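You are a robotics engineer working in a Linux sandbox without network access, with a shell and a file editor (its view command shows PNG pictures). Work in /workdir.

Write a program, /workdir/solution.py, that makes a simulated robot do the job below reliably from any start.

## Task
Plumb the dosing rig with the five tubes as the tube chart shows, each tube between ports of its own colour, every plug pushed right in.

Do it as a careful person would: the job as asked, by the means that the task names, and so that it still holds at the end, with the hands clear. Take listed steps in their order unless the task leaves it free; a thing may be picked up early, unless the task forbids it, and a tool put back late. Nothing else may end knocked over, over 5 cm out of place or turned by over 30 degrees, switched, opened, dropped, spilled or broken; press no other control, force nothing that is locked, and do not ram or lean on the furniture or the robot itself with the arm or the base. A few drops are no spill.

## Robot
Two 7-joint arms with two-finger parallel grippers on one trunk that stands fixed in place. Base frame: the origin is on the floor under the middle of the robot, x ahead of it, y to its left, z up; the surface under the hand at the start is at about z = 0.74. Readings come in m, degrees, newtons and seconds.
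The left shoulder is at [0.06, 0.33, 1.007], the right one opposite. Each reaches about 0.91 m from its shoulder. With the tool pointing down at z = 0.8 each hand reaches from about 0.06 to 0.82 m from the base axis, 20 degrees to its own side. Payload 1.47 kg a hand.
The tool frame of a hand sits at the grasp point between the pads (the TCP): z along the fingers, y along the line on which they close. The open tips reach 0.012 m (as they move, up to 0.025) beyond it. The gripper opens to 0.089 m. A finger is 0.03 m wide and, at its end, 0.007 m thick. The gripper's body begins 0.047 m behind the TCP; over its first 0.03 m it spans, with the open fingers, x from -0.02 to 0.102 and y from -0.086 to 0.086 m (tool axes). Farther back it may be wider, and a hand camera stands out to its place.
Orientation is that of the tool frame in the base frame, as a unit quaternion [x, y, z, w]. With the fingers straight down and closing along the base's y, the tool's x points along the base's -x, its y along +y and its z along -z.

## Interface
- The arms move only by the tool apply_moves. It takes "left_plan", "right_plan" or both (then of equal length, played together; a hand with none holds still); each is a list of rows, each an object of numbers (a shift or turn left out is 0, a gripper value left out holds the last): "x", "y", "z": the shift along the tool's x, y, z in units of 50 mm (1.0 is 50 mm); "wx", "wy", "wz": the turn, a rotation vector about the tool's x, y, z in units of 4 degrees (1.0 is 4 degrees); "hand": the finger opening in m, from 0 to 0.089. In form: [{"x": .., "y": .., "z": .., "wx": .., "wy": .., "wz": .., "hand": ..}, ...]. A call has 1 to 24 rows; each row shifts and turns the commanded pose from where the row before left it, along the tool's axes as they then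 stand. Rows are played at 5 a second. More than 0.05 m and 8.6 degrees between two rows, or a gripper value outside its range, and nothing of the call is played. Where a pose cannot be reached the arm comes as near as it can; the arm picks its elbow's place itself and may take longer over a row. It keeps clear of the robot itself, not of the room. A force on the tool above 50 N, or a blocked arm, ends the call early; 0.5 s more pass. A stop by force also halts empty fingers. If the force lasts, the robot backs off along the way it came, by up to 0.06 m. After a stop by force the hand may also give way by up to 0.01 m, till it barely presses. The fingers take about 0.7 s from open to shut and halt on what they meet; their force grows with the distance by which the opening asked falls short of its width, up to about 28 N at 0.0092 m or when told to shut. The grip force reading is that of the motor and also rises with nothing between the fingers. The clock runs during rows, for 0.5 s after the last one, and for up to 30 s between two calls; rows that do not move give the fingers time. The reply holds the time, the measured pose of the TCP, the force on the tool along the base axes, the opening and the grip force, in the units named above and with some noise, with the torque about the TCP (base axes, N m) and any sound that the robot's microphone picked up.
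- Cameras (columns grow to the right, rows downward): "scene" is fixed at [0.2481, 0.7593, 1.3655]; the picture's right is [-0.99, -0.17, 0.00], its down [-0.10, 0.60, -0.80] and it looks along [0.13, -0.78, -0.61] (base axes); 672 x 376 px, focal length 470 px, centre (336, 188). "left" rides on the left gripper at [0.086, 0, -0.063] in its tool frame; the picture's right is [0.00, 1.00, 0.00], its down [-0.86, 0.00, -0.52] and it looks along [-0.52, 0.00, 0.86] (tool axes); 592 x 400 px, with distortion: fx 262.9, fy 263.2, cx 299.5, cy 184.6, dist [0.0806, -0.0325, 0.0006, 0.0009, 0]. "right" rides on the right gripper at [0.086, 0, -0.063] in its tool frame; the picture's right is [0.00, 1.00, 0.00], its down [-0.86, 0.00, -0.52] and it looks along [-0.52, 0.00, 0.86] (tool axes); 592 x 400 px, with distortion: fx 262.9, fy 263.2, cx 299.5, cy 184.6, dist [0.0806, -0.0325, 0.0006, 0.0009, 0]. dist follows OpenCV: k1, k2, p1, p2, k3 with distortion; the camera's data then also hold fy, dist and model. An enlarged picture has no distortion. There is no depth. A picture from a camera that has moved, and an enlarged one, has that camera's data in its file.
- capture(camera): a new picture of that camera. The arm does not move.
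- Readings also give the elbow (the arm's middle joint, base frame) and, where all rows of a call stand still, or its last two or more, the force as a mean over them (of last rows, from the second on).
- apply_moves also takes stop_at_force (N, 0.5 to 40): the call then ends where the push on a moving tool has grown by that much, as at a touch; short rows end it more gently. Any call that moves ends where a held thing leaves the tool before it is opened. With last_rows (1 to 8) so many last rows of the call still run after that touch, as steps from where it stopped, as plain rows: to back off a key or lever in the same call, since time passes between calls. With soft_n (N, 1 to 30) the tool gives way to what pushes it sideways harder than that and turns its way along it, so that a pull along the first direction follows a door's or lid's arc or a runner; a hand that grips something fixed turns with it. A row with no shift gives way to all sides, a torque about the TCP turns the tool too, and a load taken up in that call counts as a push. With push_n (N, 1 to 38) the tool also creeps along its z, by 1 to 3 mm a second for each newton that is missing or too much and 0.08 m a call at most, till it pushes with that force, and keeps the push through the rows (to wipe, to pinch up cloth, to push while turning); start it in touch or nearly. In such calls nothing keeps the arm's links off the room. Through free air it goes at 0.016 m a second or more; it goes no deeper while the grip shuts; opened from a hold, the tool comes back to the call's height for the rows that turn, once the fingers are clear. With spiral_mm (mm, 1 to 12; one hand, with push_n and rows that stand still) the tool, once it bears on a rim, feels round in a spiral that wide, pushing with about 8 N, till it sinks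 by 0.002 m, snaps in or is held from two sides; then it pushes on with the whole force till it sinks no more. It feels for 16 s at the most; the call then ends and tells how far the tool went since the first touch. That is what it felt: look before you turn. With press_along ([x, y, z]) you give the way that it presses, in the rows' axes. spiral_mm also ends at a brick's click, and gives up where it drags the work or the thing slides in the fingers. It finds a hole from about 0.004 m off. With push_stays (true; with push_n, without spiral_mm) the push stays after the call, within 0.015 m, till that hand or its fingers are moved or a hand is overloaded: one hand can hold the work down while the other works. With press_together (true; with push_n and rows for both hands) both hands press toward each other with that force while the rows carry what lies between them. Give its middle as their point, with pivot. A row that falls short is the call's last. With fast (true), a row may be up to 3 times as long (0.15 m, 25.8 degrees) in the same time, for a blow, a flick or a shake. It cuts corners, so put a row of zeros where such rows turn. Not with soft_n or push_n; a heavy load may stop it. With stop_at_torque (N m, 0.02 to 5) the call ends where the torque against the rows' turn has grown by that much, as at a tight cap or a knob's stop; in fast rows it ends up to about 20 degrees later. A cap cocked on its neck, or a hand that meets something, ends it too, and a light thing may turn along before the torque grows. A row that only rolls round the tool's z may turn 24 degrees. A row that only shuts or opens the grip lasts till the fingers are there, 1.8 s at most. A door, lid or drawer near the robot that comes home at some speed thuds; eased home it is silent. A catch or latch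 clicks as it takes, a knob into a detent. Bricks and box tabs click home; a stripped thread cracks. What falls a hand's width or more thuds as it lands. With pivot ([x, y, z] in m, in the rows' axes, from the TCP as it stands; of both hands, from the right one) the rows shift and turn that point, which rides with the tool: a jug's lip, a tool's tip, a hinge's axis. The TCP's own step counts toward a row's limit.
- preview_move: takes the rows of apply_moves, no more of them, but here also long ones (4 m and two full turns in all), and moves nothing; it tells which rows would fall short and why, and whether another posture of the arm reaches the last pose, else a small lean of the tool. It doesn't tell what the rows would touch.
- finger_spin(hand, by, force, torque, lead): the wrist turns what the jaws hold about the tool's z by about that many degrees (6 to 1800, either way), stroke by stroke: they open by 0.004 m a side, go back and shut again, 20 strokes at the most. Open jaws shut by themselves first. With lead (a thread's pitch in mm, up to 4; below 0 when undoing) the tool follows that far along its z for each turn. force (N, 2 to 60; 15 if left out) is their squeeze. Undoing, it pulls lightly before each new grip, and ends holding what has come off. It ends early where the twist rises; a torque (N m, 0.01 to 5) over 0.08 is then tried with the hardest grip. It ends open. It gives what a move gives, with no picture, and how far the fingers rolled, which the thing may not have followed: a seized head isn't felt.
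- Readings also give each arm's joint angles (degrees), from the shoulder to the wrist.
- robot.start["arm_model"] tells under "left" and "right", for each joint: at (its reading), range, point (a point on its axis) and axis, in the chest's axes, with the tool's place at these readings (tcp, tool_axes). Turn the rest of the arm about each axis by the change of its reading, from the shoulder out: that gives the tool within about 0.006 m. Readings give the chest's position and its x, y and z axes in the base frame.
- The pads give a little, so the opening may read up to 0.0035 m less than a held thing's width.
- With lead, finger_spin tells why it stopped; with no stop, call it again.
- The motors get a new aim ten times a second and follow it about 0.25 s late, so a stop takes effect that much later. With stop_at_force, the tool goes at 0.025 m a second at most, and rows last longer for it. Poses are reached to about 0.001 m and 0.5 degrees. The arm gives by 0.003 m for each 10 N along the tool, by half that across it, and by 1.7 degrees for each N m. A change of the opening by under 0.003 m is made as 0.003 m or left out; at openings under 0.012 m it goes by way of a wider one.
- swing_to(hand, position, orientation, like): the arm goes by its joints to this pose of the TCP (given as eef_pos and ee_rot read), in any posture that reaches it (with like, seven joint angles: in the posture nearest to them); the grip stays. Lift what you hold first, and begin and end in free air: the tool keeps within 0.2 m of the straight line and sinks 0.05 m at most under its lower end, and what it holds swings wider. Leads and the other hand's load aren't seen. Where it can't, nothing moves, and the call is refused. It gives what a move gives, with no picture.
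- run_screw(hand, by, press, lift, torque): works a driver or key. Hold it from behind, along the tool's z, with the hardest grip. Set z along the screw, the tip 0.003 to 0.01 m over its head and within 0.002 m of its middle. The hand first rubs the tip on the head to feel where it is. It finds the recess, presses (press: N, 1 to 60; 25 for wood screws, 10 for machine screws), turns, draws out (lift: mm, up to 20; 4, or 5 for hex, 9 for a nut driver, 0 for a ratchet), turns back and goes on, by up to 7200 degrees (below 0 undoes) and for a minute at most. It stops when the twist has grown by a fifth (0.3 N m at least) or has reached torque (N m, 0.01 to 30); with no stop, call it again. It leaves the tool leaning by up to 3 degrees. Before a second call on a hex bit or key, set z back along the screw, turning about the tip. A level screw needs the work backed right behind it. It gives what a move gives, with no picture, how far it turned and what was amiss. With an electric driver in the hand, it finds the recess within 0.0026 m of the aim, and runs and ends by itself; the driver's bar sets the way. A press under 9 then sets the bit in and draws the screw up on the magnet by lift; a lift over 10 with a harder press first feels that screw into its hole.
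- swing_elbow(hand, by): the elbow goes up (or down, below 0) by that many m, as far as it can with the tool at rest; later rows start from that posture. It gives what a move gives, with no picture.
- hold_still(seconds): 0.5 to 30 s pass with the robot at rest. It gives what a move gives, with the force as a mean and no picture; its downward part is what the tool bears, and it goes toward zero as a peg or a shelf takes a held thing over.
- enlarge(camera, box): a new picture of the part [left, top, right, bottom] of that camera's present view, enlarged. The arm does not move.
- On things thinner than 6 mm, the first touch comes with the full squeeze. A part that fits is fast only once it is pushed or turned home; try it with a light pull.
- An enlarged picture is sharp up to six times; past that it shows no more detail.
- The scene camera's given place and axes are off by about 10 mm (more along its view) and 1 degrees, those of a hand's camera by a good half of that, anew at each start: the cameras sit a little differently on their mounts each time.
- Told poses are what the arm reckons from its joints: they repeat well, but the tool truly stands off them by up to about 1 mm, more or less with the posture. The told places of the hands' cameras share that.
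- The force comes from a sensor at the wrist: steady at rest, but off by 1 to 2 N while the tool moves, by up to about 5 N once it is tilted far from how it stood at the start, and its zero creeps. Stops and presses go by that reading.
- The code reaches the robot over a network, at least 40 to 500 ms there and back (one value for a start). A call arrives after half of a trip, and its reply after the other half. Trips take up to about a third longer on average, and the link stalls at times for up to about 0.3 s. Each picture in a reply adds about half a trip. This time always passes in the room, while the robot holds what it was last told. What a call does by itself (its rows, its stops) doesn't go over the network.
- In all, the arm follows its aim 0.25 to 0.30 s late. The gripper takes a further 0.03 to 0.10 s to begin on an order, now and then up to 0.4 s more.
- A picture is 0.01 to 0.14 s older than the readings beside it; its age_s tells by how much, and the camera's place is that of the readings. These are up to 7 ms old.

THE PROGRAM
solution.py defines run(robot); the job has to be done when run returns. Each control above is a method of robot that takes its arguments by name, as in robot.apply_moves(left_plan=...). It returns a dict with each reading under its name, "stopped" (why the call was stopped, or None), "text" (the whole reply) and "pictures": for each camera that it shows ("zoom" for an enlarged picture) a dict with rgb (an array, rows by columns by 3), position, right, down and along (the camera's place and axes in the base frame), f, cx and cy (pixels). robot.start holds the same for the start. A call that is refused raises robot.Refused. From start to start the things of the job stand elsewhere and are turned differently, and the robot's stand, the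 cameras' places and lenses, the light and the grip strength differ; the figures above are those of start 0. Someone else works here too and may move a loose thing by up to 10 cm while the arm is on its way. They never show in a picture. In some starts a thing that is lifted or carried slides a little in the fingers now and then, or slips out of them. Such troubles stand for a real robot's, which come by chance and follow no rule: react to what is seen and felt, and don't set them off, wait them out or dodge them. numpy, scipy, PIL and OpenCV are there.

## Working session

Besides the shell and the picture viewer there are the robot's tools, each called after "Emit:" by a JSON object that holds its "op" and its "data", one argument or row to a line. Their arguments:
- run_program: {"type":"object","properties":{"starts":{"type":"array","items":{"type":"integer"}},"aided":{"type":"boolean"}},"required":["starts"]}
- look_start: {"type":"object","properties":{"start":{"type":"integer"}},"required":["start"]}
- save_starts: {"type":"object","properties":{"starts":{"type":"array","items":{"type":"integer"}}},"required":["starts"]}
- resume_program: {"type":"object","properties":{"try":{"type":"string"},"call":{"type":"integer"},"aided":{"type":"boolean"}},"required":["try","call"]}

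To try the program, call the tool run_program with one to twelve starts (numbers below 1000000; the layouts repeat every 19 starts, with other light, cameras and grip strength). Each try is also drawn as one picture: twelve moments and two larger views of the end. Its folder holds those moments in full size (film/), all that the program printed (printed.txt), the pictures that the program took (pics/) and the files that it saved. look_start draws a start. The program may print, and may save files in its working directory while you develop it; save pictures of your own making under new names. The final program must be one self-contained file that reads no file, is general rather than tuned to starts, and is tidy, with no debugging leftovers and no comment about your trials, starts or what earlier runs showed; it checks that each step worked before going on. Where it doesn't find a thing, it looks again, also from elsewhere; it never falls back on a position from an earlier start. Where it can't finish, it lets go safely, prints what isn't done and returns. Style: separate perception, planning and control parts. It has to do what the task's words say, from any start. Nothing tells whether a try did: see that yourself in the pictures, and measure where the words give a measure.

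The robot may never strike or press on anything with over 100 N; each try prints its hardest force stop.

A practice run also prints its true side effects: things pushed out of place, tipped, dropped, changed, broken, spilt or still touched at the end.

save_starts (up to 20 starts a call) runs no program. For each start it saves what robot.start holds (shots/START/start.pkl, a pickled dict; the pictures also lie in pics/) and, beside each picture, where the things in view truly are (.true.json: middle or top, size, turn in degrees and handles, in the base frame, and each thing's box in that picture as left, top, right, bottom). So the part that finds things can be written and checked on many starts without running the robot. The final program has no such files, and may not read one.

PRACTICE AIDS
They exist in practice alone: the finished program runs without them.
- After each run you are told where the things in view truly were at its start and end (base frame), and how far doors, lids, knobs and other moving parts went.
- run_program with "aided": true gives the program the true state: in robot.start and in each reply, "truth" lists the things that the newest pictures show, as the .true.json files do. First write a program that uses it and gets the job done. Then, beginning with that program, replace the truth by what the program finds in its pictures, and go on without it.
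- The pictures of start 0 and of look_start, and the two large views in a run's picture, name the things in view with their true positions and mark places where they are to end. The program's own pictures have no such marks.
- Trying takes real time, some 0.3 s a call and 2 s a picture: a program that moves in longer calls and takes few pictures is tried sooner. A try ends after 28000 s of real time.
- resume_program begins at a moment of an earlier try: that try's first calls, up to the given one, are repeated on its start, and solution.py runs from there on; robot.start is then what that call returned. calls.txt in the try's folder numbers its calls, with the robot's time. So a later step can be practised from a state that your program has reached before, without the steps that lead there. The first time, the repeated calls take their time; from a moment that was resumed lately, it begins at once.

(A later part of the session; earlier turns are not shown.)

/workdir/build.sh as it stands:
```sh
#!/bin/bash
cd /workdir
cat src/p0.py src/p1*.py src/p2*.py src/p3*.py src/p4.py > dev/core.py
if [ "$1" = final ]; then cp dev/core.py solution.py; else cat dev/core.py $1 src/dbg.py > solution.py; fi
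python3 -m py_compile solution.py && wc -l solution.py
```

```bash
cd /workdir && cat src/p3.py src/p3b.py
```

```text
# ======================================================================================
# Control
# ======================================================================================

class Setback(Exception):
    """A step did not work out; the job goes on from a fresh look."""


class Refusal(Setback):
    """The robot would not carry out a call."""


class Barred(Setback):
    """An arm found no way to where it should go."""


class Rethink(Setback):
    """A plan does not fit what a closer look showed; nothing has been moved yet."""


@contextmanager
def tolerating(consequence):
    """Report a setback in a step that the job can do without, and go on."""
    try:
        yield
    except Setback as setback:
        print(f"{consequence}: {setback}")


def plan_row(shift, spin):
    """The row of apply_moves for a shift and a rotation vector in the tool's axes."""
    return dict(zip(("x", "y", "z", "wx", "wy", "wz"), map(float, np.r_[shift / 0.05, np.degrees(spin) / 4])))


class Hands:
    """The robot's two arms and their cameras, with the latest readings."""

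    def __init__(self, robot):
        self.robot = robot
        self.reading = robot.start
        self.arms = {hand: Arm(robot.start, hand) for hand in HANDS}
        self.room = Room(self.arms)
        self.gains = dict.fromkeys(HANDS, 1.0)
        self.gains = {hand: colour_gains(self.view(hand, robot.start["pictures"][hand])) for hand in HANDS}

    def call(self, name, **arguments):
        try:
            self.reading = getattr(self.robot, name)(**arguments)
        except self.robot.Refused as refusal:
            raise Refusal(f"{name} refused: {refusal}") from None
        if any(words in (self.reading["stopped"] or "") for words in ("was blocked", "passed its limit")):
            raise Setback(self.reading["stopped"])
        return self.reading

    def pose(self, hand):
        return (np.array(self.reading[hand + "_eef_pos"], float),
                Rotation.from_quat(self.reading[hand + "_ee_rot"]).as_matrix())

    def joints(self, hand):
        return np.radians(self.reading[hand + "_joint angles"])

    def opening(self, hand):
        return float(self.reading[hand + "_opening"])

    def force(self, hand):
        return np.array(self.reading[hand + "_wrist_force"], float)

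    def load(self, hand):
        """Force and torque on the tool, as two rows."""
        return np.array([self.force(hand), self.reading[hand + "_ft_torque"]], float)

    def heard(self, sound):
        return any(line.startswith("heard") and sound in line for line in self.reading["text"].splitlines())

    def view(self, hand, picture):
        mount = self.room.rig.mounts[hand] if self.room.rig else np.zeros(6)
        return View(picture, hand, self.opening(hand), self.gains[hand], mount)

    def look(self, hand):
        return self.view(hand, self.robot.capture(camera=hand)["pictures"][hand])

    def zoom(self, hand, point, reach):
        """An enlarged picture of what lies within some reach of a point."""
        position, axes = self.pose(hand)
        right, down, along = (axes @ CAMERA_AXES).T
        whole = self.view(hand, dict(self.robot.start["pictures"][hand], position=position + axes @ CAMERA_PLACE,
                                     right=right, down=down, along=along))
        size = np.array([whole.width, whole.height])
        half = size * min(0.49, reach / whole.pixel_size(point) / whole.height)
        middle = np.clip(whole.project(point), half, size - half)
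        box = [int(v) for v in (*(middle - half), *(middle + half))]
        return self.view(hand, self.robot.enlarge(camera=hand, box=box)["pictures"]["zoom"])

    def grip(self, hand, opening):
        if abs(self.opening(hand) - opening) > 0.002:
            self.call("apply_moves", **{hand + "_plan": [{"hand": float(opening)}]})

    def slide(self, hand, position, axes=None, step=0.02, opening=None, **options):
        """Move the tool in a straight line. Returns why it stopped early, or None."""
        start, start_axes = self.pose(hand)
        spin = np.zeros(3) if axes is None else turn_of(start_axes.T @ axes)
        shift = position - start
        count = int(max(1, np.ceil(np.linalg.norm(shift) / step), np.ceil(np.linalg.norm(spin) / 0.09)))
        rows = []
        for k in range(count):
            rows.append(plan_row((start_axes @ turn(spin * k / count)).T @ shift / count, spin / count))
        if opening is not None:
            rows[0]["hand"] = float(opening)
        for first in range(0, count, 24):
            stopped = self.call("apply_moves", **{hand + "_plan": rows[first:first + 24]}, **options)["stopped"]
            if stopped:
                return stopped
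        return None

    def nudge(self, hand, shift, spin, pivot):
        """Shift the commanded pose and turn it about a point, then rest so that the load reads true."""
        position, axes = self.pose(hand)
        self.call("apply_moves", **{hand + "_plan": [plan_row(shift @ axes, spin @ axes), {}, {}]},
                  pivot=((pivot - position) @ axes).tolist())

    def swing(self, hand, q, splits=2):
        """Go by the joints to a posture, in shorter hops if the robot will not do it in one."""
        tcp, tool = (part[0] for part in self.arms[hand].frames(q[None])[:2])
        try:
            self.call("swing_to", hand=hand, position=tcp.tolist(), like=np.degrees(q).tolist(),
                      orientation=Rotation.from_matrix(tool).as_quat().tolist())
        except Refusal:
            if splits:
                self.swing(hand, (self.joints(hand) + q) / 2, splits - 1)
                self.swing(hand, q, splits - 1)
                return
            self.slide(hand, tcp, tool)
        if np.linalg.norm(self.pose(hand)[0] - tcp) > 0.015:
            raise Barred(f"the {hand} arm fell short")

    def make_room(self, hand, wanted):
        """Edge a cramped arm away from what it is close to."""
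        for _ in range(6):
            pose = plan_escape(self.room, hand, self.joints(hand), self.joints(other_hand(hand)),
                               self.opening(hand), wanted)
            if pose is None or self.slide(hand, *pose, stop_at_force=8):
                return

    def travel(self, hand, q):
        """Bring an empty hand to a posture; if the way is barred, once more from a freer start."""
        try:
            self.follow_route(hand, q)
        except Barred:
            self.make_room(hand, 0.07)
            self.follow_route(hand, q)

    def follow_route(self, hand, q):
        """Swing to a posture along a free route; the other arm makes way if need be."""
        if np.abs(q - self.joints(hand)).max() < 0.06:
            return
        other = other_hand(hand)
        route = plan_route(self.room, hand, self.joints(hand), q, self.joints(other), self.opening(hand))
        if route is None and not self.parked(other) and not is_parked(q):
            self.park(other)
            route = plan_route(self.room, hand, self.joints(hand), q, self.joints(other), self.opening(hand))
        if route is None:
            raise Barred(f"no free route for the {hand} arm")
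        for posture in route:
            self.swing(hand, posture)

    def parked(self, hand):
        return is_parked(self.joints(hand))

    def park(self, hand):
        """Fold an arm away to its own side, out of the other's way."""
        if not self.parked(hand):
            self.travel(hand, np.r_[PARKED[:6], np.clip(self.joints(hand)[6], -2.5, 2.5)])

    def point_camera(self, hand, eye, target, picture_down):
        """Bring a hand's camera to a place; it may be rolled if that suits the arm."""
        poses = [(*camera_pose(eye, target, turn(UP * roll) @ picture_down), 0.7 * abs(roll))
                 for roll in (0.0, -0.35, 0.35, -0.8, 0.8)]
        q = plan_posture(self.room, hand, poses, self.joints(hand), PARKED, self.opening(hand))
        if q is None:
            raise Setback(f"the {hand} camera cannot get to {np.round(eye, 2)}")
        if self.room.arm_clearance(hand, q[None], self.joints(other_hand(hand)))[0] < 0.015:
            self.park(other_hand(hand))
        self.travel(hand, q)


# ---------------------------------------------------------------------------- handling a plug

SQUEEZE = 0.004                 # an opening to ask for that gives the hardest grip on a plug
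HARDEST_PUSH = 34.0             # N
FREE_HEIGHT = 0.23              # above the bench, over the tops of the tubes
HOME_DEPTH = SPIGOT_END - BODY_HALF
PROUD = 0.0025                  # a plug that stands higher than this in its port is not home


def holds_plug(hands, hand):
    return 0.0105 < hands.opening(hand) < 0.0175


def check_approach(hands, hand, grip):
    position, axes = hands.pose(hand)
    aside = np.linalg.norm(np.cross(position - grip.position, grip.axes[:, 2]))
    if aside > 0.003 or np.linalg.norm(turn_of(axes.T @ grip.axes)) > 0.06:
        raise Rethink(f"the {hand} hand cannot line up with the {grip.hold.colour} plug")


def take(hands, hand, plug, grip):
    """From the start of the approach, find a plug closely and grip it. Returns the grip made."""
    views = []
    for distance in (APPROACH, 0.024):
        hands.slide(hand, grip.position - distance * grip.axes[:, 2], grip.axes, opening=grip.opening)
        views.append(hands.zoom(hand, plug.centre, 0.038))
        spread = pose_spread(0.0025 * np.eye(3), 0.1 * np.array(across(plug.axis)))
        found = search_plug(views, plug, spread * (1.0 if len(views) == 1 else 0.6))
        if found.match < 0.35:
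            raise Setback(f"the {plug.colour} plug is not where it was seen")
        plug.centre, plug.axis = found.centre, found.axis
        grip = make_grip(hands.room.rig, plug, grip.plug_frame[:, 1], grip.slant, grip.opening)
    ahead = grip.axes[:, 2]
    hands.slide(hand, grip.position - 0.016 * ahead, grip.axes)
    check_approach(hands, hand, grip)
    touched = hands.slide(hand, grip.position + (0.004 if grip.shortfall > 0.001 else 0.0) * ahead, grip.axes,
                          step=0.003, stop_at_force=3)
    check_approach(hands, hand, grip)
    position = hands.pose(hand)[0]
    if (grip.position - position) @ ahead > 0.003:
        raise Setback(f"the fingers did not get down beside the {plug.colour} plug")
    if touched:
        hands.slide(hand, position - 0.001 * ahead)
    hands.grip(hand, SQUEEZE)
    if not holds_plug(hands, hand):
        hands.grip(hand, grip.opening)
        raise Setback(f"the fingers did not close squarely on the {plug.colour} plug")
    return grip


def measure_hold(hands, hand, hold):
    """A close picture of the plug in a hand, and the plug's pose in the tool frame."""
    position, axes = hands.pose(hand)
    guess = Plug(hold.colour, position + axes @ hold.centre, axes @ hold.axis)
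    view = hands.zoom(hand, guess.at(0.012), 0.036)
    plug = measure_held(view, guess, axes)
    if plug.match < 0.55:
        raise Setback(f"the {hold.colour} plug does not show between the fingers")
    return view, Plug(hold.colour, (plug.centre - position) @ axes, plug.axis @ axes, plug.match)


def carry(hands, hand, way):
    """Take a held plug along some postures, from the first of them."""
    for q in thin_out(hands.room, hand, way):
        before = hands.force(hand)
        try:
            hands.swing(hand, q)
        finally:
            if not holds_plug(hands, hand):
                raise Setback("the plug slipped out of the fingers")
        if np.linalg.norm(hands.force(hand) - before) > 12.0:
            raise Setback("the tube is caught")


def aim(hands, hand, hold, port, front):
    """Bring a held plug just above a port by sight. Returns the hold and the tool pose for home."""
    place = hands.room.rig.port(port)
    for height in (0.013, 0.006):
        view, hold = measure_hold(hands, hand, hold)
        ring = measure_ring(view, port, place, 0.004)
        place = place if ring is None else ring
        home = plan_seat(hands.room, hand, hold, place, front, hands.joints(hand))
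        if home is None:
            raise Setback(f"the {hold.colour} plug has turned too far in the fingers")
        hands.slide(hand, home[0] + (HOME_DEPTH + height) * UP, home[1], step=0.01)
    return hold, home


def free_load(hands, hand):
    """What the wrist reads while the hand touches nothing."""
    hands.call("hold_still", seconds=0.5)
    return hands.load(hand)


def push_home(hands, hand, port, tare):
    """Push a plug that has entered its port until it snaps in or the force is spent.

    Side forces and bending would wedge the spigot in its bore, so the hand yields to both.
    Returns by how much the arm has given under the push.
    """
    bore = hands.room.rig.port(port) - 0.003 * UP
    level = np.array([1.0, 1.0, 0.0])
    commanded = hands.pose(hand)[0][2]
    with tolerating("a push was cut short"):
        for _ in range(16):
            force, torque = hands.load(hand) - tare
            if hands.heard("snap") or force[2] > HARDEST_PUSH:
                break
            bending = torque + np.cross(hands.pose(hand)[0] - bore, force)
            step = 0.004 if force[2] < 4 else 0.002
            hands.nudge(hand, 0.0003 * force * level - step * UP, np.clip(0.07 * bending * level, -0.02, 0.02), bore)
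            commanded -= step
        return hands.pose(hand)[0][2] - commanded
    return 0.0


def insert(hands, hand, hold, port, front):
    """Put a held plug's spigot into a port, feeling for the hole if it meets the rim.

    Returns what the wrist read before the touch.
    """
    for spiral in (5, 7, 9):
        hold, (home, axes) = aim(hands, hand, hold, port, front)
        tare = free_load(hands, hand)
        hands.slide(hand, home + (HOME_DEPTH - 0.005) * UP, axes, step=0.002, stop_at_force=2.5)
        down = hands.pose(hand)[1].T @ -UP
        hands.call("apply_moves", **{hand + "_plan": [{}] * 3}, push_n=10, spiral_mm=spiral, press_along=down.tolist())
        position = hands.pose(hand)[0]
        if not holds_plug(hands, hand):
            raise Setback("the plug slipped out of the fingers")
        if position[2] - home[2] < HOME_DEPTH - 0.004:
            return tare
        hands.slide(hand, position + (HOVER - 0.004) * UP, step=0.01)
    raise Setback(f"the plug did not find its way into {PORT_NAME[port]}")


def check_port(hands, hand, port):
    """Note from a close picture whether a plug stands in a port, and how far out."""
    rig, gaps = hands.room.rig, hands.room.gaps
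    gap = measure_gap(hands.zoom(hand, rig.port(port) + 0.018 * UP, 0.036), rig, port)
    gaps.pop(port, None)
    if gap is not None:
        gaps[port] = gap
    print("   gap", port, gap)


def seat(hands, hand, port, tare):
    """Push a plug home, let go of it and check from close by how it stands."""
    give = push_home(hands, hand, port, tare)
    hands.grip(hand, RELEASE)
    hands.slide(hand, hands.pose(hand)[0] + (give + 0.002) * UP)
    position, axes = hands.pose(hand)
    hands.slide(hand, position - BACK_OFF * axes[:, 2] + 0.002 * UP, step=0.01)
    check_port(hands, hand, port)


def approach_port(hands, regrip):
    """Bring open fingers in front of the plug in a port, and look at it."""
    hand, grip = regrip.hand, regrip.grip
    hands.park(other_hand(hand))
    hands.grip(hand, grip.opening)
    hands.travel(hand, regrip.above)
    hands.slide(hand, grip.position - BACK_OFF * grip.axes[:, 2], grip.axes)
    check_port(hands, hand, regrip.port)


def take_seated(hands, regrip):
    """Grip the plug in a port. Returns what the wrist read before the touch."""
    hand, grip = regrip.hand, regrip.grip
    if hands.slide(hand, grip.position, grip.axes, step=0.004, stop_at_force=5):
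        raise Setback(f"the fingers met something beside {PORT_NAME[regrip.port]}")
    tare = free_load(hands, hand)
    hands.grip(hand, SQUEEZE)
    if not holds_plug(hands, hand):
        raise Setback(f"the fingers did not close squarely on the plug in {PORT_NAME[regrip.port]}")
    return tare


def press_again(hands, port):
    """Take a fresh hold of a plug that stands out of its port and push it home."""
    regrip = plan_press(hands.room, port)
    if regrip is None:
        raise Setback(f"neither hand gets at the plug in {PORT_NAME[port]}")
    approach_port(hands, regrip)
    if hands.room.gaps.get(port, 0.0) > PROUD:
        seat(hands, regrip.hand, port, take_seated(hands, regrip))


def withdraw(hands, hand):
    """Take a hand back along its fingers and up above the tubes; if it meets one, round it by the front."""
    position, axes = hands.pose(hand)
    if position[2] > TABLE_Z + FREE_HEIGHT - 0.02:
        return
    hands.slide(hand, position - 0.025 * axes[:, 2] + 0.004 * UP, stop_at_force=8)
    hands.make_room(hand, 0.0)
    for _ in range(4):
        if not hands.slide(hand, np.r_[hands.pose(hand)[0][:2], TABLE_Z + FREE_HEIGHT], stop_at_force=5):
            return
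        hands.slide(hand, hands.pose(hand)[0] - (0.03, 0.0, 0.003), stop_at_force=8)


def let_go(hands, hand):
    """Open a hand: wide, so that nothing stays hooked in it, unless other things are close."""
    position, axes = hands.pose(hand)
    fingers = position + finger_outline(0.06) @ axes.T
    roomy = (hands.room.solid_distance(fingers).min() > 0.004
             and segment_distance(fingers, hands.room.standing(but=None)).min() > BODY_RADIUS + 0.004)
    hands.grip(hand, 0.06 if roomy else RELEASE)


def clear_hands(hands):
    """Open the hands and bring them into free air."""
    for hand in HANDS:
        with tolerating("a hand was left where it is"):
            if hands.opening(hand) < 0.02:
                let_go(hands, hand)
            if not hands.parked(hand):
                withdraw(hands, hand)


def lay_down(hands, hand):
    hands.slide(hand, hands.pose(hand)[0] - LIFT * UP, step=0.004, stop_at_force=3)


def put_back(hands, hand, way):
    """Carry a plug back along as much of a way as it has come, and lay it down."""
    hands.slide(hand, hands.pose(hand)[0] + 0.02 * UP, stop_at_force=5)
    here = np.argmin(np.linalg.norm(way - hands.joints(hand), axis=1))
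    carry(hands, hand, np.vstack([hands.joints(hand), way[here::-1]]))
    lay_down(hands, hand)


def run_transfer(hands, transfer):
    hand, room = transfer.hand, hands.room
    hands.park(other_hand(hand))
    hands.grip(hand, transfer.grip.opening)
    hands.travel(hand, transfer.above)
    grip = take(hands, hand, transfer.plug, transfer.grip)
    try:
        hands.slide(hand, hands.pose(hand)[0] + LIFT * UP, step=0.01)
        carry(hands, hand, transfer.carry)
        if transfer.port is None:
            lay_down(hands, hand)
            return
        tare = insert(hands, hand, grip.hold, transfer.port, transfer.front)
    except Setback:
        if holds_plug(hands, hand):
            with tolerating("the plug was not put back"):
                put_back(hands, hand, transfer.carry)
        raise
    room.show(room.without(transfer.plug).plugs)
    room.tubes = np.vstack([room.tubes, transfer.arch])
    seat(hands, hand, transfer.port, tare)


def run_removal(hands, regrip):
    """Pull a plug out of its port and lay its tube down on the bench."""
    hand = regrip.hand
    approach_port(hands, regrip)
    if regrip.port not in hands.room.gaps:
        return
    take_seated(hands, regrip)
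    if hands.slide(hand, hands.pose(hand)[0] + (HOME_DEPTH + HOVER) * UP, step=0.004, stop_at_force=25):
        raise Setback(f"the plug does not come out of {PORT_NAME[regrip.port]}")
    del hands.room.gaps[regrip.port]
    carry(hands, hand, regrip.carry)
    lay_down(hands, hand)
```

```bash
cd /workdir && cat src/p2b.py
```

```text
# ---------------------------------------------------------------------------- grips

NOSE_GAP = 0.003                # how far the body's front face stands out past the fingers
HOVER = 0.028                   # a carry ends with the spigot's tip this far above the port
APPROACH = 0.055                # length of the straight approach to a grip
LIFT = 0.025
BACK_OFF = 0.03                 # how far the fingers draw back from a seated plug for a look at it
RELEASE = 0.026                 # opening with which the fingers leave a seated plug
ROLLS = np.radians([0, -9, 9, -18, 18, -32, 32, -50, 50, -75, 75])      # of the hand round a plug, from above
OTHER_SLANTS = np.radians([70, 89])
OPENINGS = ((0.034, 0.0), (0.025, 0.5), (0.021, 1.5))                   # for the approach, each with a cost


def frame(axis, side):
    """Axes with the first along `axis` and the second toward `side`."""
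    side = unit(side - np.dot(side, axis) * axis)
    return np.array([axis, side, np.cross(axis, side)]).T


def intended_hold(colour, slant, depth):
    """A plug in the tool frame, `slant` off the fingers, whose tips reach `depth` past its axis."""
    axis = np.array([-np.sin(slant), 0.0, np.cos(slant)])
    side = np.array([-np.cos(slant), 0.0, -np.sin(slant)])
    along = np.array([-FINGER_HALF, 0.0, FINGER_TIP]) @ axis - (BODY_HALF - NOSE_GAP)
    aside = np.array([FINGER_HALF, 0.0, FINGER_TIP]) @ side + depth
    return Plug(colour, along * axis + aside * side, axis)


def tool_pose(hold, centre, plug_frame):
    """The tool pose at which a held plug has some place and frame (axis, side of the hand)."""
    axes = plug_frame @ frame(hold.axis, -UP).T
    return centre - axes @ hold.centre, axes


def slant_for(port):
    """Over a low port the hand must lean more, for the wrist to clear the bench."""
    return np.radians(80 if PORT_PLACE[port, 2] < 0.05 else 84)


@dataclass
class Grip:
    """A way to take a plug."""
    hold: Plug
    plug_frame: np.ndarray
    position: np.ndarray
    axes: np.ndarray
    slant: float
    opening: float
    shortfall: float = 0.0          # how much sooner than wished the bench or the rig stops the fingers
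    cost: float = 0.0

    @property
    def depth(self):
        """How far the middle of the fingertips reaches past the plug's axis."""
        return float((self.hold.centre - FINGER_TIP * UP) @ frame(self.hold.axis, -UP)[:, 1])


def make_grip(rig, plug, side, slant, opening):
    """The grip from one side of a plug, as deep as the bench and the rig allow."""
    plug_frame, depth = frame(plug.axis, side), 0.007 + 0.03 * np.cos(slant)
    position, axes = tool_pose(intended_hold(plug.colour, slant, depth), plug.centre, plug_frame)
    tips = position + np.vstack([finger_outline(opening), finger_outline(2 * BODY_RADIUS)]) @ axes.T
    shortfall = max(0.0, TABLE_Z + 0.001 - tips[:, 2].min()) / max(plug_frame[2, 1], 0.05)
    shorter = shortfall + np.arange(0.0, 0.008, 0.001)
    shortfall = shorter[np.argmax(rig.distance(tips + shorter[:, None, None] * plug_frame[:, 1]).min(1) > 0.002)]
    hold = intended_hold(plug.colour, slant, depth - shortfall)
    return Grip(hold, plug_frame, *tool_pose(hold, plug.centre, plug_frame), slant, opening, shortfall)


def plan_grips(room, plug, slant, least_depth=0.003):
    """The ways to grip a plug without meeting anything else, best first."""
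    upper = frame(plug.axis, UP if np.hypot(*plug.axis[:2]) > 0.2 else room.rig.direction((-1.0, 0.0, 0.0)))[:, 1]
    bodies = room.bodies(but=[plug])
    tubes = room.tubes
    if plug.tube is not None:
        tubes = tubes[cdist(tubes, plug.tube[:10]).min(1) > 1e-6]
    tubes = tubes[np.linalg.norm(tubes - plug.centre, axis=1) < 0.2]
    grips = []
    for roll, lean in itertools.product(ROLLS, (slant, *OTHER_SLANTS)):
        options = []
        for opening, tightness in OPENINGS:
            grip = make_grip(room.rig, plug, turn(plug.axis * roll) @ upper, lean, opening)
            if grip.depth < (0.001 if roll == 0 and lean == slant else least_depth):
                continue
            skin = grip.position + hand_outline(opening) @ grip.axes.T
            room_for_body = room.solid_distance(grip.position + body_outline(opening) @ grip.axes.T).min()
            room_for_hand = min(room.rig.distance(skin).min(), room_for_body)
            if room_for_hand < 0.002:
                continue
            shut = grip.position + finger_outline(2 * BODY_RADIUS) @ grip.axes.T
            swept = np.vstack([skin, shut] + [skin - back * grip.axes[:, 2] for back in (0.02, 0.04)])
            grip.cost = (0.3 * abs(roll) + 80 * grip.shortfall + 200 * max(0.0, 0.004 - grip.depth) + tightness
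                         + 1.0 * (lean != slant) + 300 * max(0.0, 0.008 - room_for_hand)
                         + min(8.0, 800 * max(0.0, 0.004 + BODY_RADIUS - segment_distance(swept, bodies).min())))
            if len(tubes):
                weights = np.where(np.linalg.norm(tubes - plug.centre, axis=1) < 0.04, 900, 250)
                grip.cost += (weights * np.clip(0.005 + TUBE_RADIUS - cdist(swept, tubes).min(0), 0, None)).max()
            options.append(grip)
        grips += sorted(options, key=lambda grip: grip.cost)[:1]
    return sorted(grips, key=lambda grip: grip.cost)


# ---------------------------------------------------------------------------- carries

HANG = 0.32                     # height of a level plug at which the tube's other plug hangs free
SPAN = 0.19                     # distance from a port at which the other plug comes to rest

# Shapes of a carry: from how far in front and above it comes to the port, the stretch of the way on
# which the plug is tipped upright, and a cost.
CARRY_STYLES = ((0.08, 0.03, (0.5, 1.0), 0.0), (0.06, 0.03, (0.25, 0.95), 0.15), (0.02, 0.05, (0.2, 1.0), 0.4),
                (0.0, 0.06, (0.5, 1.0), 0.6))
# How far a hanging tube is turned from the line of the ports toward its touchdown place, and a
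# cost: the less it is turned, the easier for the arm, but the closer its other end comes to the rig.
SKEWS = ((1.0, 0.0), (0.6, 1.0), (0.2, 3.0))
LEVEL_SEEDS = np.radians([(j1, 25, j3, 125, side * j5, j6, side * j7)
                          for j1, j3 in ((60, 0), (-10, 0), (30, 50), (30, -50)) for side in (1, -1)
                          for j5, j6, j7 in ((-110, 65, 150), (-110, 65, -150), (40, -50, 30), (40, -50, -30))])


def curve(guides, count):
    """Points along the cubic Bezier curve of four guide points."""
    s = np.linspace(0, 1, count)[:, None]
    return np.c_[(1 - s) ** 3, 3 * s * (1 - s) ** 2, 3 * s ** 2 * (1 - s), s ** 3] @ np.array(guides)


def toward_mate(port):
    return np.sign(PORT_PLACE[MATE[port], 1] - PORT_PLACE[port, 1])


def plan_landing(room, plug, port):
    """Where a tube's free end should touch down and come to rest when `plug` goes to a port."""
    rig = room.rig
    others = [other for other in room.plugs if other not in (plug, plug.partner)]
    tubes = np.vstack([MAST] + [other.tube for other in others if other.tube is not None])
    options = []
    for x in (-0.095, -0.11, -0.125, -0.14):
        sideways = np.sqrt(SPAN ** 2 - (x - PORT_PLACE[port, 0]) ** 2)
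        rest, down = (rig.place((x + ahead, np.clip(PORT_PLACE[port, 1] + toward_mate(port) * y, -0.39, 0.30), 0.0))
                      for ahead, y in ((0.0, sideways), (-0.015, sideways + 0.05)))
        track = np.linspace(rest, down, 5)
        cost = (60 * max(0.0, 0.035 - segment_distance(track, room.bodies(but=[plug, plug.partner])).min())
                + 50 * max(0.0, 0.02 - np.linalg.norm(tubes - rest, axis=1).min()) + 8 * abs(x + 0.11))
        options.append((cost, down, rest))
    return min(options, key=lambda option: option[0])


def heading(direction):
    """The angle of a direction from straight ahead, from 0 to a full turn."""
    return np.arctan2(direction[1], direction[0]) % (2 * np.pi)


def peel_paths(rig, plug, plug_frame, port, down):
    """(places, frames, cost) of ways to lift a plug so that its tube peels off the bench without
    dragging, and to bring it to where its other end hangs over a touchdown place."""
    start = plug.centre + LIFT * UP
    back = ((plug.partner.centre if plug.partner else plug.at(-0.3)) - plug.centre) * [1, 1, 0]
    top = rig.local(plug.centre + 0.7 * back)
    top = rig.place((np.clip(top[0], -0.17, -0.11), top[1], HANG))
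    rise = curve([start, start + 0.15 * UP, top - 0.4 * back - 0.03 * UP, top], 5)[:-1]
    share = np.clip(np.linspace(-0.3, 1, 10), 0, 1)[:, None]
    levelling = turn_of(frame(unit(plug.axis * [1, 1, 0]), UP) @ plug_frame.T)
    paths = []
    for skew, cost in SKEWS:
        axis = unit(rig.direction((PORT_PLACE[port] - rig.local(down)) * [skew, 1, 0]))
        places = np.vstack([rise, np.linspace(top, down + 0.02 * axis + HANG * UP, 6)])
        yaw = heading(axis) - heading(plug.axis)
        for way in [yaw] + [yaw - 2 * np.pi * np.sign(yaw)] * int(abs(yaw) > np.pi):
            paths.append((places, turn(share * way * UP) @ turn(share * levelling) @ plug_frame, cost + 0.3 * abs(way)))
    return paths


def carry_path(rig, start, plug_frame, port, style, count=11):
    """Places and frames of a plug from some place to upright over a port, leaving its roll aside."""
    bulge, height, tips, _ = style
    end = rig.port(port) + (SPIGOT_END + HOVER) * UP
    leave = rig.local(start)
    if leave[2] > HANG - 0.05:
        leave += (0.0, 0.5 * (PORT_PLACE[port, 1] - leave[1]), -0.06)
    else:
        leave = (min(leave[0], -0.10), leave[1], leave[2] + 0.06)
    places = curve([start, rig.place(leave), end + rig.direction((-bulge, 0.0, height)), end], count)
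    tip = np.interp(np.linspace(0, 1, count), tips, (0, 1))[:, None]
    axis = plug_frame[:, 0]
    return places, turn(tip * unit(np.cross(axis, -UP)) * angle_between(axis, -UP)) @ plug_frame


@dataclass
class Transfer:
    """How one plug gets from the bench into its port."""
    hand: str
    plug: Plug
    port: int                       # None if the plug is only moved to a freer place
    grip: Grip
    front: np.ndarray               # level direction from the port toward the hand
    above: np.ndarray               # posture from which the grip is approached
    carry: np.ndarray               # postures from the lift to above the port
    arch: np.ndarray                # where the tube is expected to run afterwards
    cost: float


@dataclass
class Regrip:
    """How a plug that stands in a port is taken hold of."""
    hand: str
    port: int
    grip: Grip
    above: np.ndarray               # posture from which the grip is approached
    cost: float
    carry: np.ndarray = None        # if it is to be pulled out: postures from the port to the bench


def seat_postures(room, hand, hold, port):
    """(front, posture, cost) of the distinct ways in which an arm can seat a plug in a port."""
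    arm, rig = room.arms[hand], room.rig
    azimuths = np.radians([0, -12, 12, -24, 24, -36, 36, -50, 50])
    fronts = np.array([rig.direction((-np.cos(a), np.sin(a), 0.0)) for a in azimuths])
    positions, axes = tool_pose(hold, rig.port(port) + BODY_HALF * UP, np.array([frame(-UP, f) for f in fronts]))
    which = np.repeat(np.arange(len(fronts)), len(LEVEL_SEEDS))
    q, miss = arm.solve(positions[which], axes[which], np.tile(LEVEL_SEEDS, (len(fronts), 1)), 36, 0.3)
    skin = positions[:, None] + hand_outline(RELEASE) @ axes.transpose(0, 2, 1)
    beside = segment_distance(skin, room.standing(but=port)).min((1, 2)) - BODY_RADIUS
    gap = room.arm_clearance(hand, q, PARKED)
    backed_off = arm.solve((positions - BACK_OFF * axes[:, :, 2])[which], axes[which], q, 4)[0]
    cost = (0.5 * arm.strain(q)[0] + 50 * np.clip(0.025 - gap, 0, None)
            + 80 * np.clip(0.005 - room.arm_clearance(hand, backed_off, PARKED), 0, None)
            + (np.abs(azimuths) + 200 * np.clip(0.009 - beside, 0, None))[which])
    fits = (room.solid_distance(skin[:, 80:]).min(1) > 0.002) & (beside > 0.003)
    good = (miss < REACHED) & (gap > 0.004) & fits[which]
    found = []
    for k in np.flatnonzero(good)[np.argsort(cost[good])]:
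        if all(which[k] != which[j] or np.abs(q[k] - q[j]).max() > 0.6 for j in found):
            found.append(k)
    return [(fronts[which[k]], q[k], cost[k]) for k in found[:24]]


def follow_backward(room, hand, hold, places, frames, q, rolling):
    """Postures along paths (path, step) of a held plug that end near `q`, and the paths' costs.

    The hand's roll round the plug agrees with the frames up to the first of the steps `rolling`,
    changes evenly over these steps, and is the arm's own choice after them. It is kept still once
    the plug is nearly upright, for there the tube would swing round with it.
    """
    arm, in_hand = room.arms[hand], frame(hold.axis, -UP)
    postures, cost = np.zeros(places.shape[:2] + (7,)), np.zeros(len(q))
    alive = np.arange(len(q))
    for step in reversed(range(places.shape[1])):
        if not len(alive):
            break
        wished, now = frames[alive, step], arm.frames(q)[1] @ in_hand
        axis = wished[:, :, 0]
        offset = wished.transpose(0, 2, 1) @ turn(np.cross(now[:, :, 0], axis)) @ now
        kept = 1.0 if step >= rolling[-1] else max(step - rolling[0], 0) / max(step + 1 - rolling[0], 1)
        roll = kept * np.arctan2(offset[:, 2, 1], offset[:, 1, 1])
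        position, axes = tool_pose(hold, places[alive, step], turn(roll[:, None] * axis) @ wished)
        found, miss = arm.solve(position, axes, q, 7, 0.15, axis * (axis[:, 2:] > -0.9) * (step >= rolling[-1]))
        gap = room.arm_clearance(hand, found, PARKED)
        rearing = np.clip(arm.frames(found)[1][:, 2, 2] - 0.1, 0, None)
        leeway = REACHED + 0.008 * min(max(step - 2, 0), places.shape[1] - 1 - step, 4)
        good = (miss < leeway) & (gap > 0.004) & (np.abs(found - q).max(1) < 0.8)
        postures[alive, step] = found
        cost[alive] += ((0.4 if step == 1 else 0.05) * (arm.strain(found)[0] + 100 * np.clip(0.025 - gap, 0, None))
                        + 15 * miss + 0.5 * rearing + 0.15 * np.sum((found - q) ** 2, 1))
        cost[alive[~good]] = np.inf
        alive, q = alive[good], found[good]
    return postures, cost


def plan_transfer(room, hand, plug, port, grip):
    """The best way for a hand to bring a gripped plug to a port, or None.

    Postures at the port are followed backward to the grip, so the arm needs no flip on the way.
    """
    rig = room.rig
    seats = seat_postures(room, hand, grip.hold, port)
    if not seats:
        return None
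    tail = rig.port(port) + (BODY_HALF - COLLAR_END) * UP
    first_end = plug.partner is None or plug.partner.port is None
    if first_end:
        _, down, rest = plan_landing(room, plug, port)
        leads, rolling = peel_paths(rig, plug, grip.plug_frame, port, down), range(4, 12)
        arch = curve([tail, tail + 0.1 * UP, 0.7 * rest + 0.3 * tail + 0.06 * UP, rest], 40)
    else:
        leads, rolling = [((plug.centre + LIFT * UP)[None], grip.plug_frame[None], 0.0)], range(2, 11)
        arch = curve([tail, tail + 0.14 * UP, plug.partner.at(-0.16), plug.partner.at(COLLAR_END)], 40)
    paths = []
    for (lead_places, lead_frames, lead_cost), style in itertools.product(leads, CARRY_STYLES):
        places, frames = carry_path(rig, lead_places[-1], lead_frames[-1], port, style)
        paths.append(([plug.centre - APPROACH * grip.axes[:, 2], plug.centre, *lead_places[:-1], *places],
                      [grip.plug_frame, grip.plug_frame, *lead_frames[:-1], *frames], lead_cost + style[3]))
    places, frames, path_cost = (np.repeat(part, len(seats), axis=0) for part in zip(*paths))
    fronts, q, seat_cost = (np.array(part * len(paths)) for part in zip(*seats))
    postures, cost = follow_backward(room, hand, grip.hold, places, frames, q, rolling)
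    cost += path_cost + seat_cost + grip.cost

    bodies = room.bodies(but=[plug, plug.partner] if first_end else [plug])
    raised = np.vstack([MAST] + [other.tube[other.tube[:, 2] > TABLE_Z + 0.03] for other in room.plugs
                                 if other.tube is not None and other not in (plug, plug.partner)])
    best = None
    for k in np.argsort(cost)[:16]:
        if best is not None and cost[k] > best.cost or not np.isfinite(cost[k]):
            break
        tcp, tool = room.arms[hand].frames(postures[k, 2:])[:2]
        skin = tcp[:, None] + hand_outline(0.015)[::2] @ tool.transpose(0, 2, 1)
        if room.solid_distance(skin).min() > 0.006:
            total = (cost[k] + min(4.0, 300 * max(0.0, 0.008 + BODY_RADIUS - segment_distance(skin, bodies).min()))
                     + 80 * max(0.0, 0.015 - cdist(skin[-8:].reshape(-1, 3), raised).min())
                     + 80 * max(0.0, 0.025 - cdist(skin[-1] - 0.04 * UP, arch[14:]).min()))
            if best is None or total < best.cost:
                best = Transfer(hand, plug, port, grip, fronts[k], postures[k, 0], postures[k, 2:], arch, float(total))
                best.info = divmod(int(k) // len(seats), len(CARRY_STYLES))
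    return best


def plan_seat(room, hand, hold, place, front, q):
    """The tool pose that has a held plug home in the port at `place`, or None.

    The plug may lean a little if the arm, now at `q`, could not bring it quite upright.
    """
    aside = np.cross(UP, front)
    for lean in np.radians([0, 2.5, -2.5, 5, -5]):
        plug_frame = turn(lean * aside) @ frame(-UP, front)
        tip = place - (SPIGOT_END - BODY_HALF) * UP
        position, axes = tool_pose(hold, tip - SPIGOT_END * plug_frame[:, 0], plug_frame)
        posture, miss = room.arms[hand].solve(position[None], axes[None], q[None], 15)
        body = position + body_outline(2 * BODY_RADIUS) @ axes.T
        if (miss[0] < REACHED and room.arm_clearance(hand, posture, PARKED)[0] > -0.002
                and room.solid_distance(body).min() > 0):
            return position, axes
    return None


def plan_regrip(room, hand, port, hold, front, q):
    """How a hand takes hold of the plug in a port, in a posture near `q`. None if it cannot."""
    plug, plug_frame = seated_plug(room.rig, port, room.gaps[port]), frame(-UP, front)
    grip = Grip(hold, plug_frame, *tool_pose(hold, plug.centre, plug_frame), slant_for(port), RELEASE)
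    start = grip.position - APPROACH * grip.axes[:, 2] + LIFT * UP
    above, miss = room.arms[hand].solve(start[None], grip.axes[None], q[None], 15, 0.15)
    if miss[0] > REACHED or room.arm_clearance(hand, above, PARKED)[0] < 0.004:
        return None
    return Regrip(hand, port, grip, above[0], 0.5 * room.arms[hand].strain(above)[0][0])


def plan_press(room, port):
    """The best way to take hold of a plug that stands out of its port, or None."""
    hold, options = intended_hold(PORT_COLOUR[port], slant_for(port), 0.009), []
    for hand in HANDS:
        for front, q, cost in seat_postures(room, hand, hold, port):
            regrip = plan_regrip(room, hand, port, hold, front, q)
            if regrip is not None:
                regrip.cost += cost
                options.append(regrip)
    return min(options, key=lambda regrip: regrip.cost, default=None)


def plan_removal(room, seated):
    """The best way to pull a plug out of its port and lay its tube down in the open, or None.

    That is the transfer which would fetch it from there, run backward.
    """
    rest = room.without(seated)
    options = []
    for x, y, way in itertools.product((-0.13, -0.17, -0.21), (-0.1, 0.05), (-1, 1)):
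        lane = room.rig.place(np.linspace((x, y + 0.155 * way, BODY_RADIUS), (x, y - 0.155 * way, BODY_RADIUS), 12))
        laid = Plug(seated.colour, lane[0], room.rig.direction((0.0, way, 0.0)))
        crowding = 10 * np.clip(0.03 - cdist(lane, np.vstack([MAST, rest.tubes])).min(1), 0, None).sum()
        for grip, hand in itertools.product(plan_grips(rest, laid, slant_for(seated.port))[:1], HANDS):
            transfer = plan_transfer(rest, hand, laid, seated.port, grip)
            regrip = transfer and plan_regrip(room, hand, seated.port, grip.hold, transfer.front, transfer.carry[-1])
            if regrip is not None:
                regrip.cost, regrip.carry = transfer.cost + crowding, transfer.carry[::-1]
                options.append(regrip)
    return min(options, key=lambda regrip: regrip.cost, default=None)


def thin_out(room, hand, postures):
    """As few of a path's postures as keep the tool close to it when going by the joints."""
    arm = room.arms[hand]
    tcp, tool = arm.frames(postures)[:2]
    kept = [0]
    while kept[-1] < len(postures) - 1:
        first = kept[-1]
        for last in range(min(first + 5, len(postures) - 1), first, -1):
            q = np.linspace(postures[first], postures[last], 25)
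            between = arm.frames(q)
            off = (np.linalg.norm(between[0][:, None] - tcp[first:last], axis=-1)
                   + 0.06 * np.linalg.norm(between[1][:, None] - tool[first:last], axis=(-2, -1)))
            if ((off.min(0) < np.where(tcp[first:last, 2] > TABLE_Z + 0.22, 0.035, 0.018)).all()
                    and room.arm_clearance(hand, q, PARKED).min() > -0.005):
                break
        kept.append(last)
    return postures[kept[1:]]


# ---------------------------------------------------------------------------- what to do next

def tangle_cost(room, plug):
    """The risk in lifting a tube that others lie on.

    Those near the gripped end are lifted the most. They slide off toward the other end, and
    fall if that is at the bench's edge.
    """
    if plug.covered is None:
        return 4.0
    places = np.flatnonzero(plug.covered)
    if not len(places):
        return 0.0
    brink = max(0.0, BENCH_EDGE + 0.06 - room.rig.local(plug.partner.centre)[0])
    return 2.0 + 2.5 * (1 - places[0] / len(plug.covered)) + 100 * brink


def open_moves(room):
    """(cost, plug, port) of the moves that would bring the job on. Half-done tubes come first."""
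    filled = {plug.port for plug in room.plugs}
    moves = []
    for plug in room.plugs:
        if plug.port is not None:
            continue
        if plug.partner and plug.partner.port is not None:
            if MATE[plug.partner.port] not in filled:
                moves.append((-20.0, plug, MATE[plug.partner.port]))
            continue
        waiting = any(other.colour == plug.colour and other.port is not None and other.partner is None
                      and MATE[other.port] not in filled for other in room.plugs)
        for port in range(len(PORTS)):
            if PORT_COLOUR[port] == plug.colour and not {port, MATE[port]} & filled and (plug.partner or not waiting):
                crowding, down, _ = plan_landing(room, plug, port)
                turning = angle_between(plug.axis * [1, 1, 0], (room.rig.port(port) - down) * [1, 1, 0])
                moves.append((tangle_cost(room, plug) + 0.8 * turning + crowding, plug, port))
    return moves


def mishaps_with(mishaps, plug):
    """Those of the transfers that went wrong which were meant for a plug where it lies now."""
    return [old for old in mishaps
            if old.plug.colour == plug.colour and np.linalg.norm(old.plug.centre - plug.centre) < 0.015]


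def wariness(mishaps, hand, plug, port, grip):
    """A cost for being like transfers that went wrong before."""
    return sum(1.0 + 1.5 * (angle_between(old.grip.axes[:, 2], grip.axes[:, 2]) < 0.2)
               + 0.7 * (old.port == port) + 1.0 * (old.hand == hand) for old in mishaps_with(mishaps, plug))


def choose_transfer(room, mishaps):
    """The most promising next transfer to a port, or None."""
    grips, leads = {}, []
    for cost, plug, port in open_moves(room):
        if len(mishaps_with(mishaps, plug)) >= 4:
            continue
        key = plug, slant_for(port)
        if key not in grips:
            grips[key] = plan_grips(room, *key)
        leads += [(cost + wariness(mishaps, hand, plug, port, grip), hand, plug, port, grip)
                  for grip, hand in itertools.product(grips[key][:14], HANDS)]
    best_cost, best = np.inf, None
    for tried, (cost, hand, plug, port, grip) in enumerate(sorted(leads, key=lambda lead: lead[0] + lead[4].cost)):
        if best is not None and (cost + grip.cost + 0.8 > best_cost or tried >= 32):
            break
        transfer = plan_transfer(room, hand, plug, port, grip)
        if transfer is not None and cost + transfer.cost < best_cost:
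            best_cost, best = cost + transfer.cost, transfer
    return best


def freer_place(room, plug):
    """A level shift that brings a plug toward the open middle of the bench."""
    shifts = np.array([room.rig.direction((x, y, 0.0)) for x in (-0.08, -0.05, 0.0, 0.05, 0.08)
                       for y in (-0.05, 0.0, 0.05) if x or y])
    places = plug.centre + shifts
    x, y, _ = room.rig.local(places).T
    cost = (10 * np.abs(x + 0.13) + 10 * np.clip(np.abs(y + 0.04) - 0.28, 0, None) + np.linalg.norm(shifts, axis=1)
            + 40 * np.clip(0.04 - segment_distance(places, room.bodies(but=[plug])).min(1), 0, None))
    if plug.partner is not None and plug.partner.port is not None:
        cost += 40 * np.clip(np.abs(np.linalg.norm((places - plug.partner.centre)[:, :2], axis=1) - SPAN) - 0.02, 0, None)
    return shifts[np.argmin(cost)]


def choose_shift(room, mishaps):
    """A transfer that moves an awkwardly lying plug to a freer place, or None. A slight grip will do."""
    options = []
    for plug in dict.fromkeys(plug for _, plug, _ in open_moves(room) if len(mishaps_with(mishaps, plug)) < 6):
        shift = freer_place(room, plug)
        for grip, hand in itertools.product(plan_grips(room, plug, np.radians(84), -0.001)[:8], HANDS):
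            arm, postures, fits = room.arms[hand], [SEEDS], True
            for offset in (-APPROACH * grip.axes[:, 2], 0.0, LIFT * UP, LIFT * UP + shift):
                q, miss = arm.solve(grip.position + offset, grip.axes, postures[-1], 36 if postures[-1] is SEEDS else 8, 0.2)
                fits = fits & (miss < REACHED) & (room.arm_clearance(hand, q, PARKED) > 0.004)
                postures.append(q)
            cost = np.where(fits, arm.strain(postures[2])[0], np.inf) + wariness(mishaps, hand, plug, None, grip)
            k = np.argmin(cost)
            if fits[k]:
                way = np.array(postures)[:, k]
                options.append(Transfer(hand, plug, None, grip, None, way[1], way[3:], None, cost[k] + grip.cost))
    return min(options, key=lambda transfer: transfer.cost, default=None)


def misled(plug):
    """Whether the tube from a seated plug ends in another port than the chart shows."""
    return plug.partner is not None and plug.partner.port not in (None, MATE[plug.port])


def choose_removal(room):
    """A way to take a tube off that cannot be finished as it is, or None."""
    for plug in room.plugs:
        if plug.port is not None and (MATE[plug.port] not in room.gaps or misled(plug)):
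            removal = plan_removal(room, plug)
            if removal is not None:
                return removal
    return None
```

```bash
cd /workdir && ./build.sh dev/notes.py && mkdir -p old/src_027 && cp src/*.py old/src_027/
```

```text
2242 solution.py
```

Emit:
{"op": "run_program", "data": {
  "starts": [27,34],
  "aided": true
}}

```text
start 27: the program ran to its end; ended at 1107 s after 556 calls; force stops 0; side effects: none; picture: runs/027_start27/film.png
truly, at the start (base frame, m): green tube middle [0.279, 0.133, 0.743]; green tube plug middle [0.291, 0.29, 0.747], turned 174.0 degrees; green tube plug middle [0.267, -0.023, 0.747], turned -3.0 degrees; blue tube middle [0.372, -0.01, 0.743]; blue tube plug middle [0.296, 0.127, 0.747], turned 32.0 degrees; blue tube plug middle [0.436, -0.153, 0.747], turned -159.0 degrees; green tube middle [0.359, 0.036, 0.748]; green tube plug middle [0.409, 0.185, 0.748], turned -21.0 degrees; green tube plug middle [0.298, -0.108, 0.748], turned 159.0 degrees; blue tube middle [0.394, -0.113, 0.745]; blue tube plug middle [0.416, 0.041, 0.747], turned 169.0 degrees; blue tube plug middle [0.392, -0.27, 0.747], turned 1.0 degrees; yellow tube middle [0.453, 0.119, 0.743]; yellow tube plug middle [0.464, 0.276, 0.747], turned 168.0 degrees; yellow tube plug middle [0.442, -0.037, 0.747], turned 1.0 degrees; tube chart middle [0.783, -0.084, 0.873], turned -91.0 degrees
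truly, at the end (base frame, m): green tube middle [0.528, 0.186, 0.89]; green tube plug middle [0.53, 0.255, 0.816], turned 89.0 degrees; green tube plug middle [0.528, 0.108, 0.806], turned -153.0 degrees; blue tube middle [0.541, -0.063, 0.882]; blue tube plug middle [0.528, -0.018, 0.806], turned 80.0 degrees; blue tube plug middle [0.542, -0.115, 0.79], turned -153.0 degrees; green tube middle [0.536, -0.028, 0.882]; green tube plug middle [0.528, 0.024, 0.806], turned -135.0 degrees; green tube plug middle [0.542, -0.075, 0.79], turned 64.0 degrees; blue tube middle [0.535, 0.124, 0.895]; blue tube plug middle [0.53, 0.18, 0.816], turned -47.0 degrees; blue tube plug middle [0.528, 0.066, 0.806], turned -97.0 degrees; yellow tube middle [0.546, -0.182, 0.89]; yellow tube plug middle [0.542, -0.155, 0.79], turned 9.0 degrees; yellow tube plug middle [0.534, -0.245, 0.83], turned -180.0 degrees; pressure bar middle [0.33, -0.645, 0.754], turned -88.0 degrees
all ten plugs are home
calls 556 wall 1347 cpu 170

start 34: the program ran to its end; ended at 1280 s after 601 calls; force stops 0; side effects: none; picture: runs/027_start34/film.png
truly, at the start (base frame, m): green tube middle [0.306, 0.008, 0.743]; green tube plug middle [0.34, 0.162, 0.747], turned 165.0 degrees; green tube plug middle [0.277, -0.146, 0.747], turned -11.0 degrees; blue tube middle [0.432, -0.003, 0.743]; blue tube plug middle [0.421, 0.153, 0.747], turned 177.0 degrees; blue tube plug middle [0.443, -0.16, 0.747], turned 8.0 degrees; green tube middle [0.389, 0.099, 0.743]; green tube plug middle [0.405, 0.255, 0.747], turned 173.0 degrees; green tube plug middle [0.374, -0.057, 0.747], turned -4.0 degrees; blue tube middle [0.352, -0.075, 0.743]; blue tube plug middle [0.357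, 0.082, 0.747], turned 175.0 degrees; blue tube plug middle [0.364, -0.231, 0.747], turned 7.0 degrees; yellow tube middle [0.447, 0.083, 0.745]; yellow tube plug middle [0.461, 0.239, 0.747], turned -5.0 degrees; yellow tube plug middle [0.42, -0.072, 0.748], turned -177.0 degrees; tube chart middle [0.75, 0.036, 0.873], turned -79.0 degrees
truly, at the end (base frame, m): green tube middle [0.54, -0.034, 0.882]; green tube plug middle [0.528, 0.024, 0.806], turned -47.0 degrees; green tube plug middle [0.542, -0.075, 0.79], turned 151.0 degrees; blue tube middle [0.533, 0.126, 0.894]; blue tube plug middle [0.529, 0.18, 0.816], turned 83.0 degrees; blue tube plug middle [0.528, 0.066, 0.806], turned -165.0 degrees; green tube middle [0.535, 0.186, 0.89]; green tube plug middle [0.53, 0.255, 0.816], turned 13.0 degrees; green tube plug middle [0.528, 0.108, 0.807], turned -142.0 degrees; blue tube middle [0.54, -0.063, 0.882]; blue tube plug middle [0.528, -0.018, 0.806], turned 87.0 degrees; blue tube plug middle [0.542, -0.115, 0.79], turned -150.0 degrees; yellow tube middle [0.545, -0.18, 0.89]; yellow tube plug middle [0.542, -0.154, 0.79], turned 48.0 degrees; yellow tube plug middle [0.534, -0.245, 0.83], turned -179.0 degrees; pressure bar middle [0.33, -0.645, 0.754], turned -88.0 degrees
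setback: the plug slipped out of the fingers
all ten plugs are home
calls 601 wall 1504 cpu 164
```

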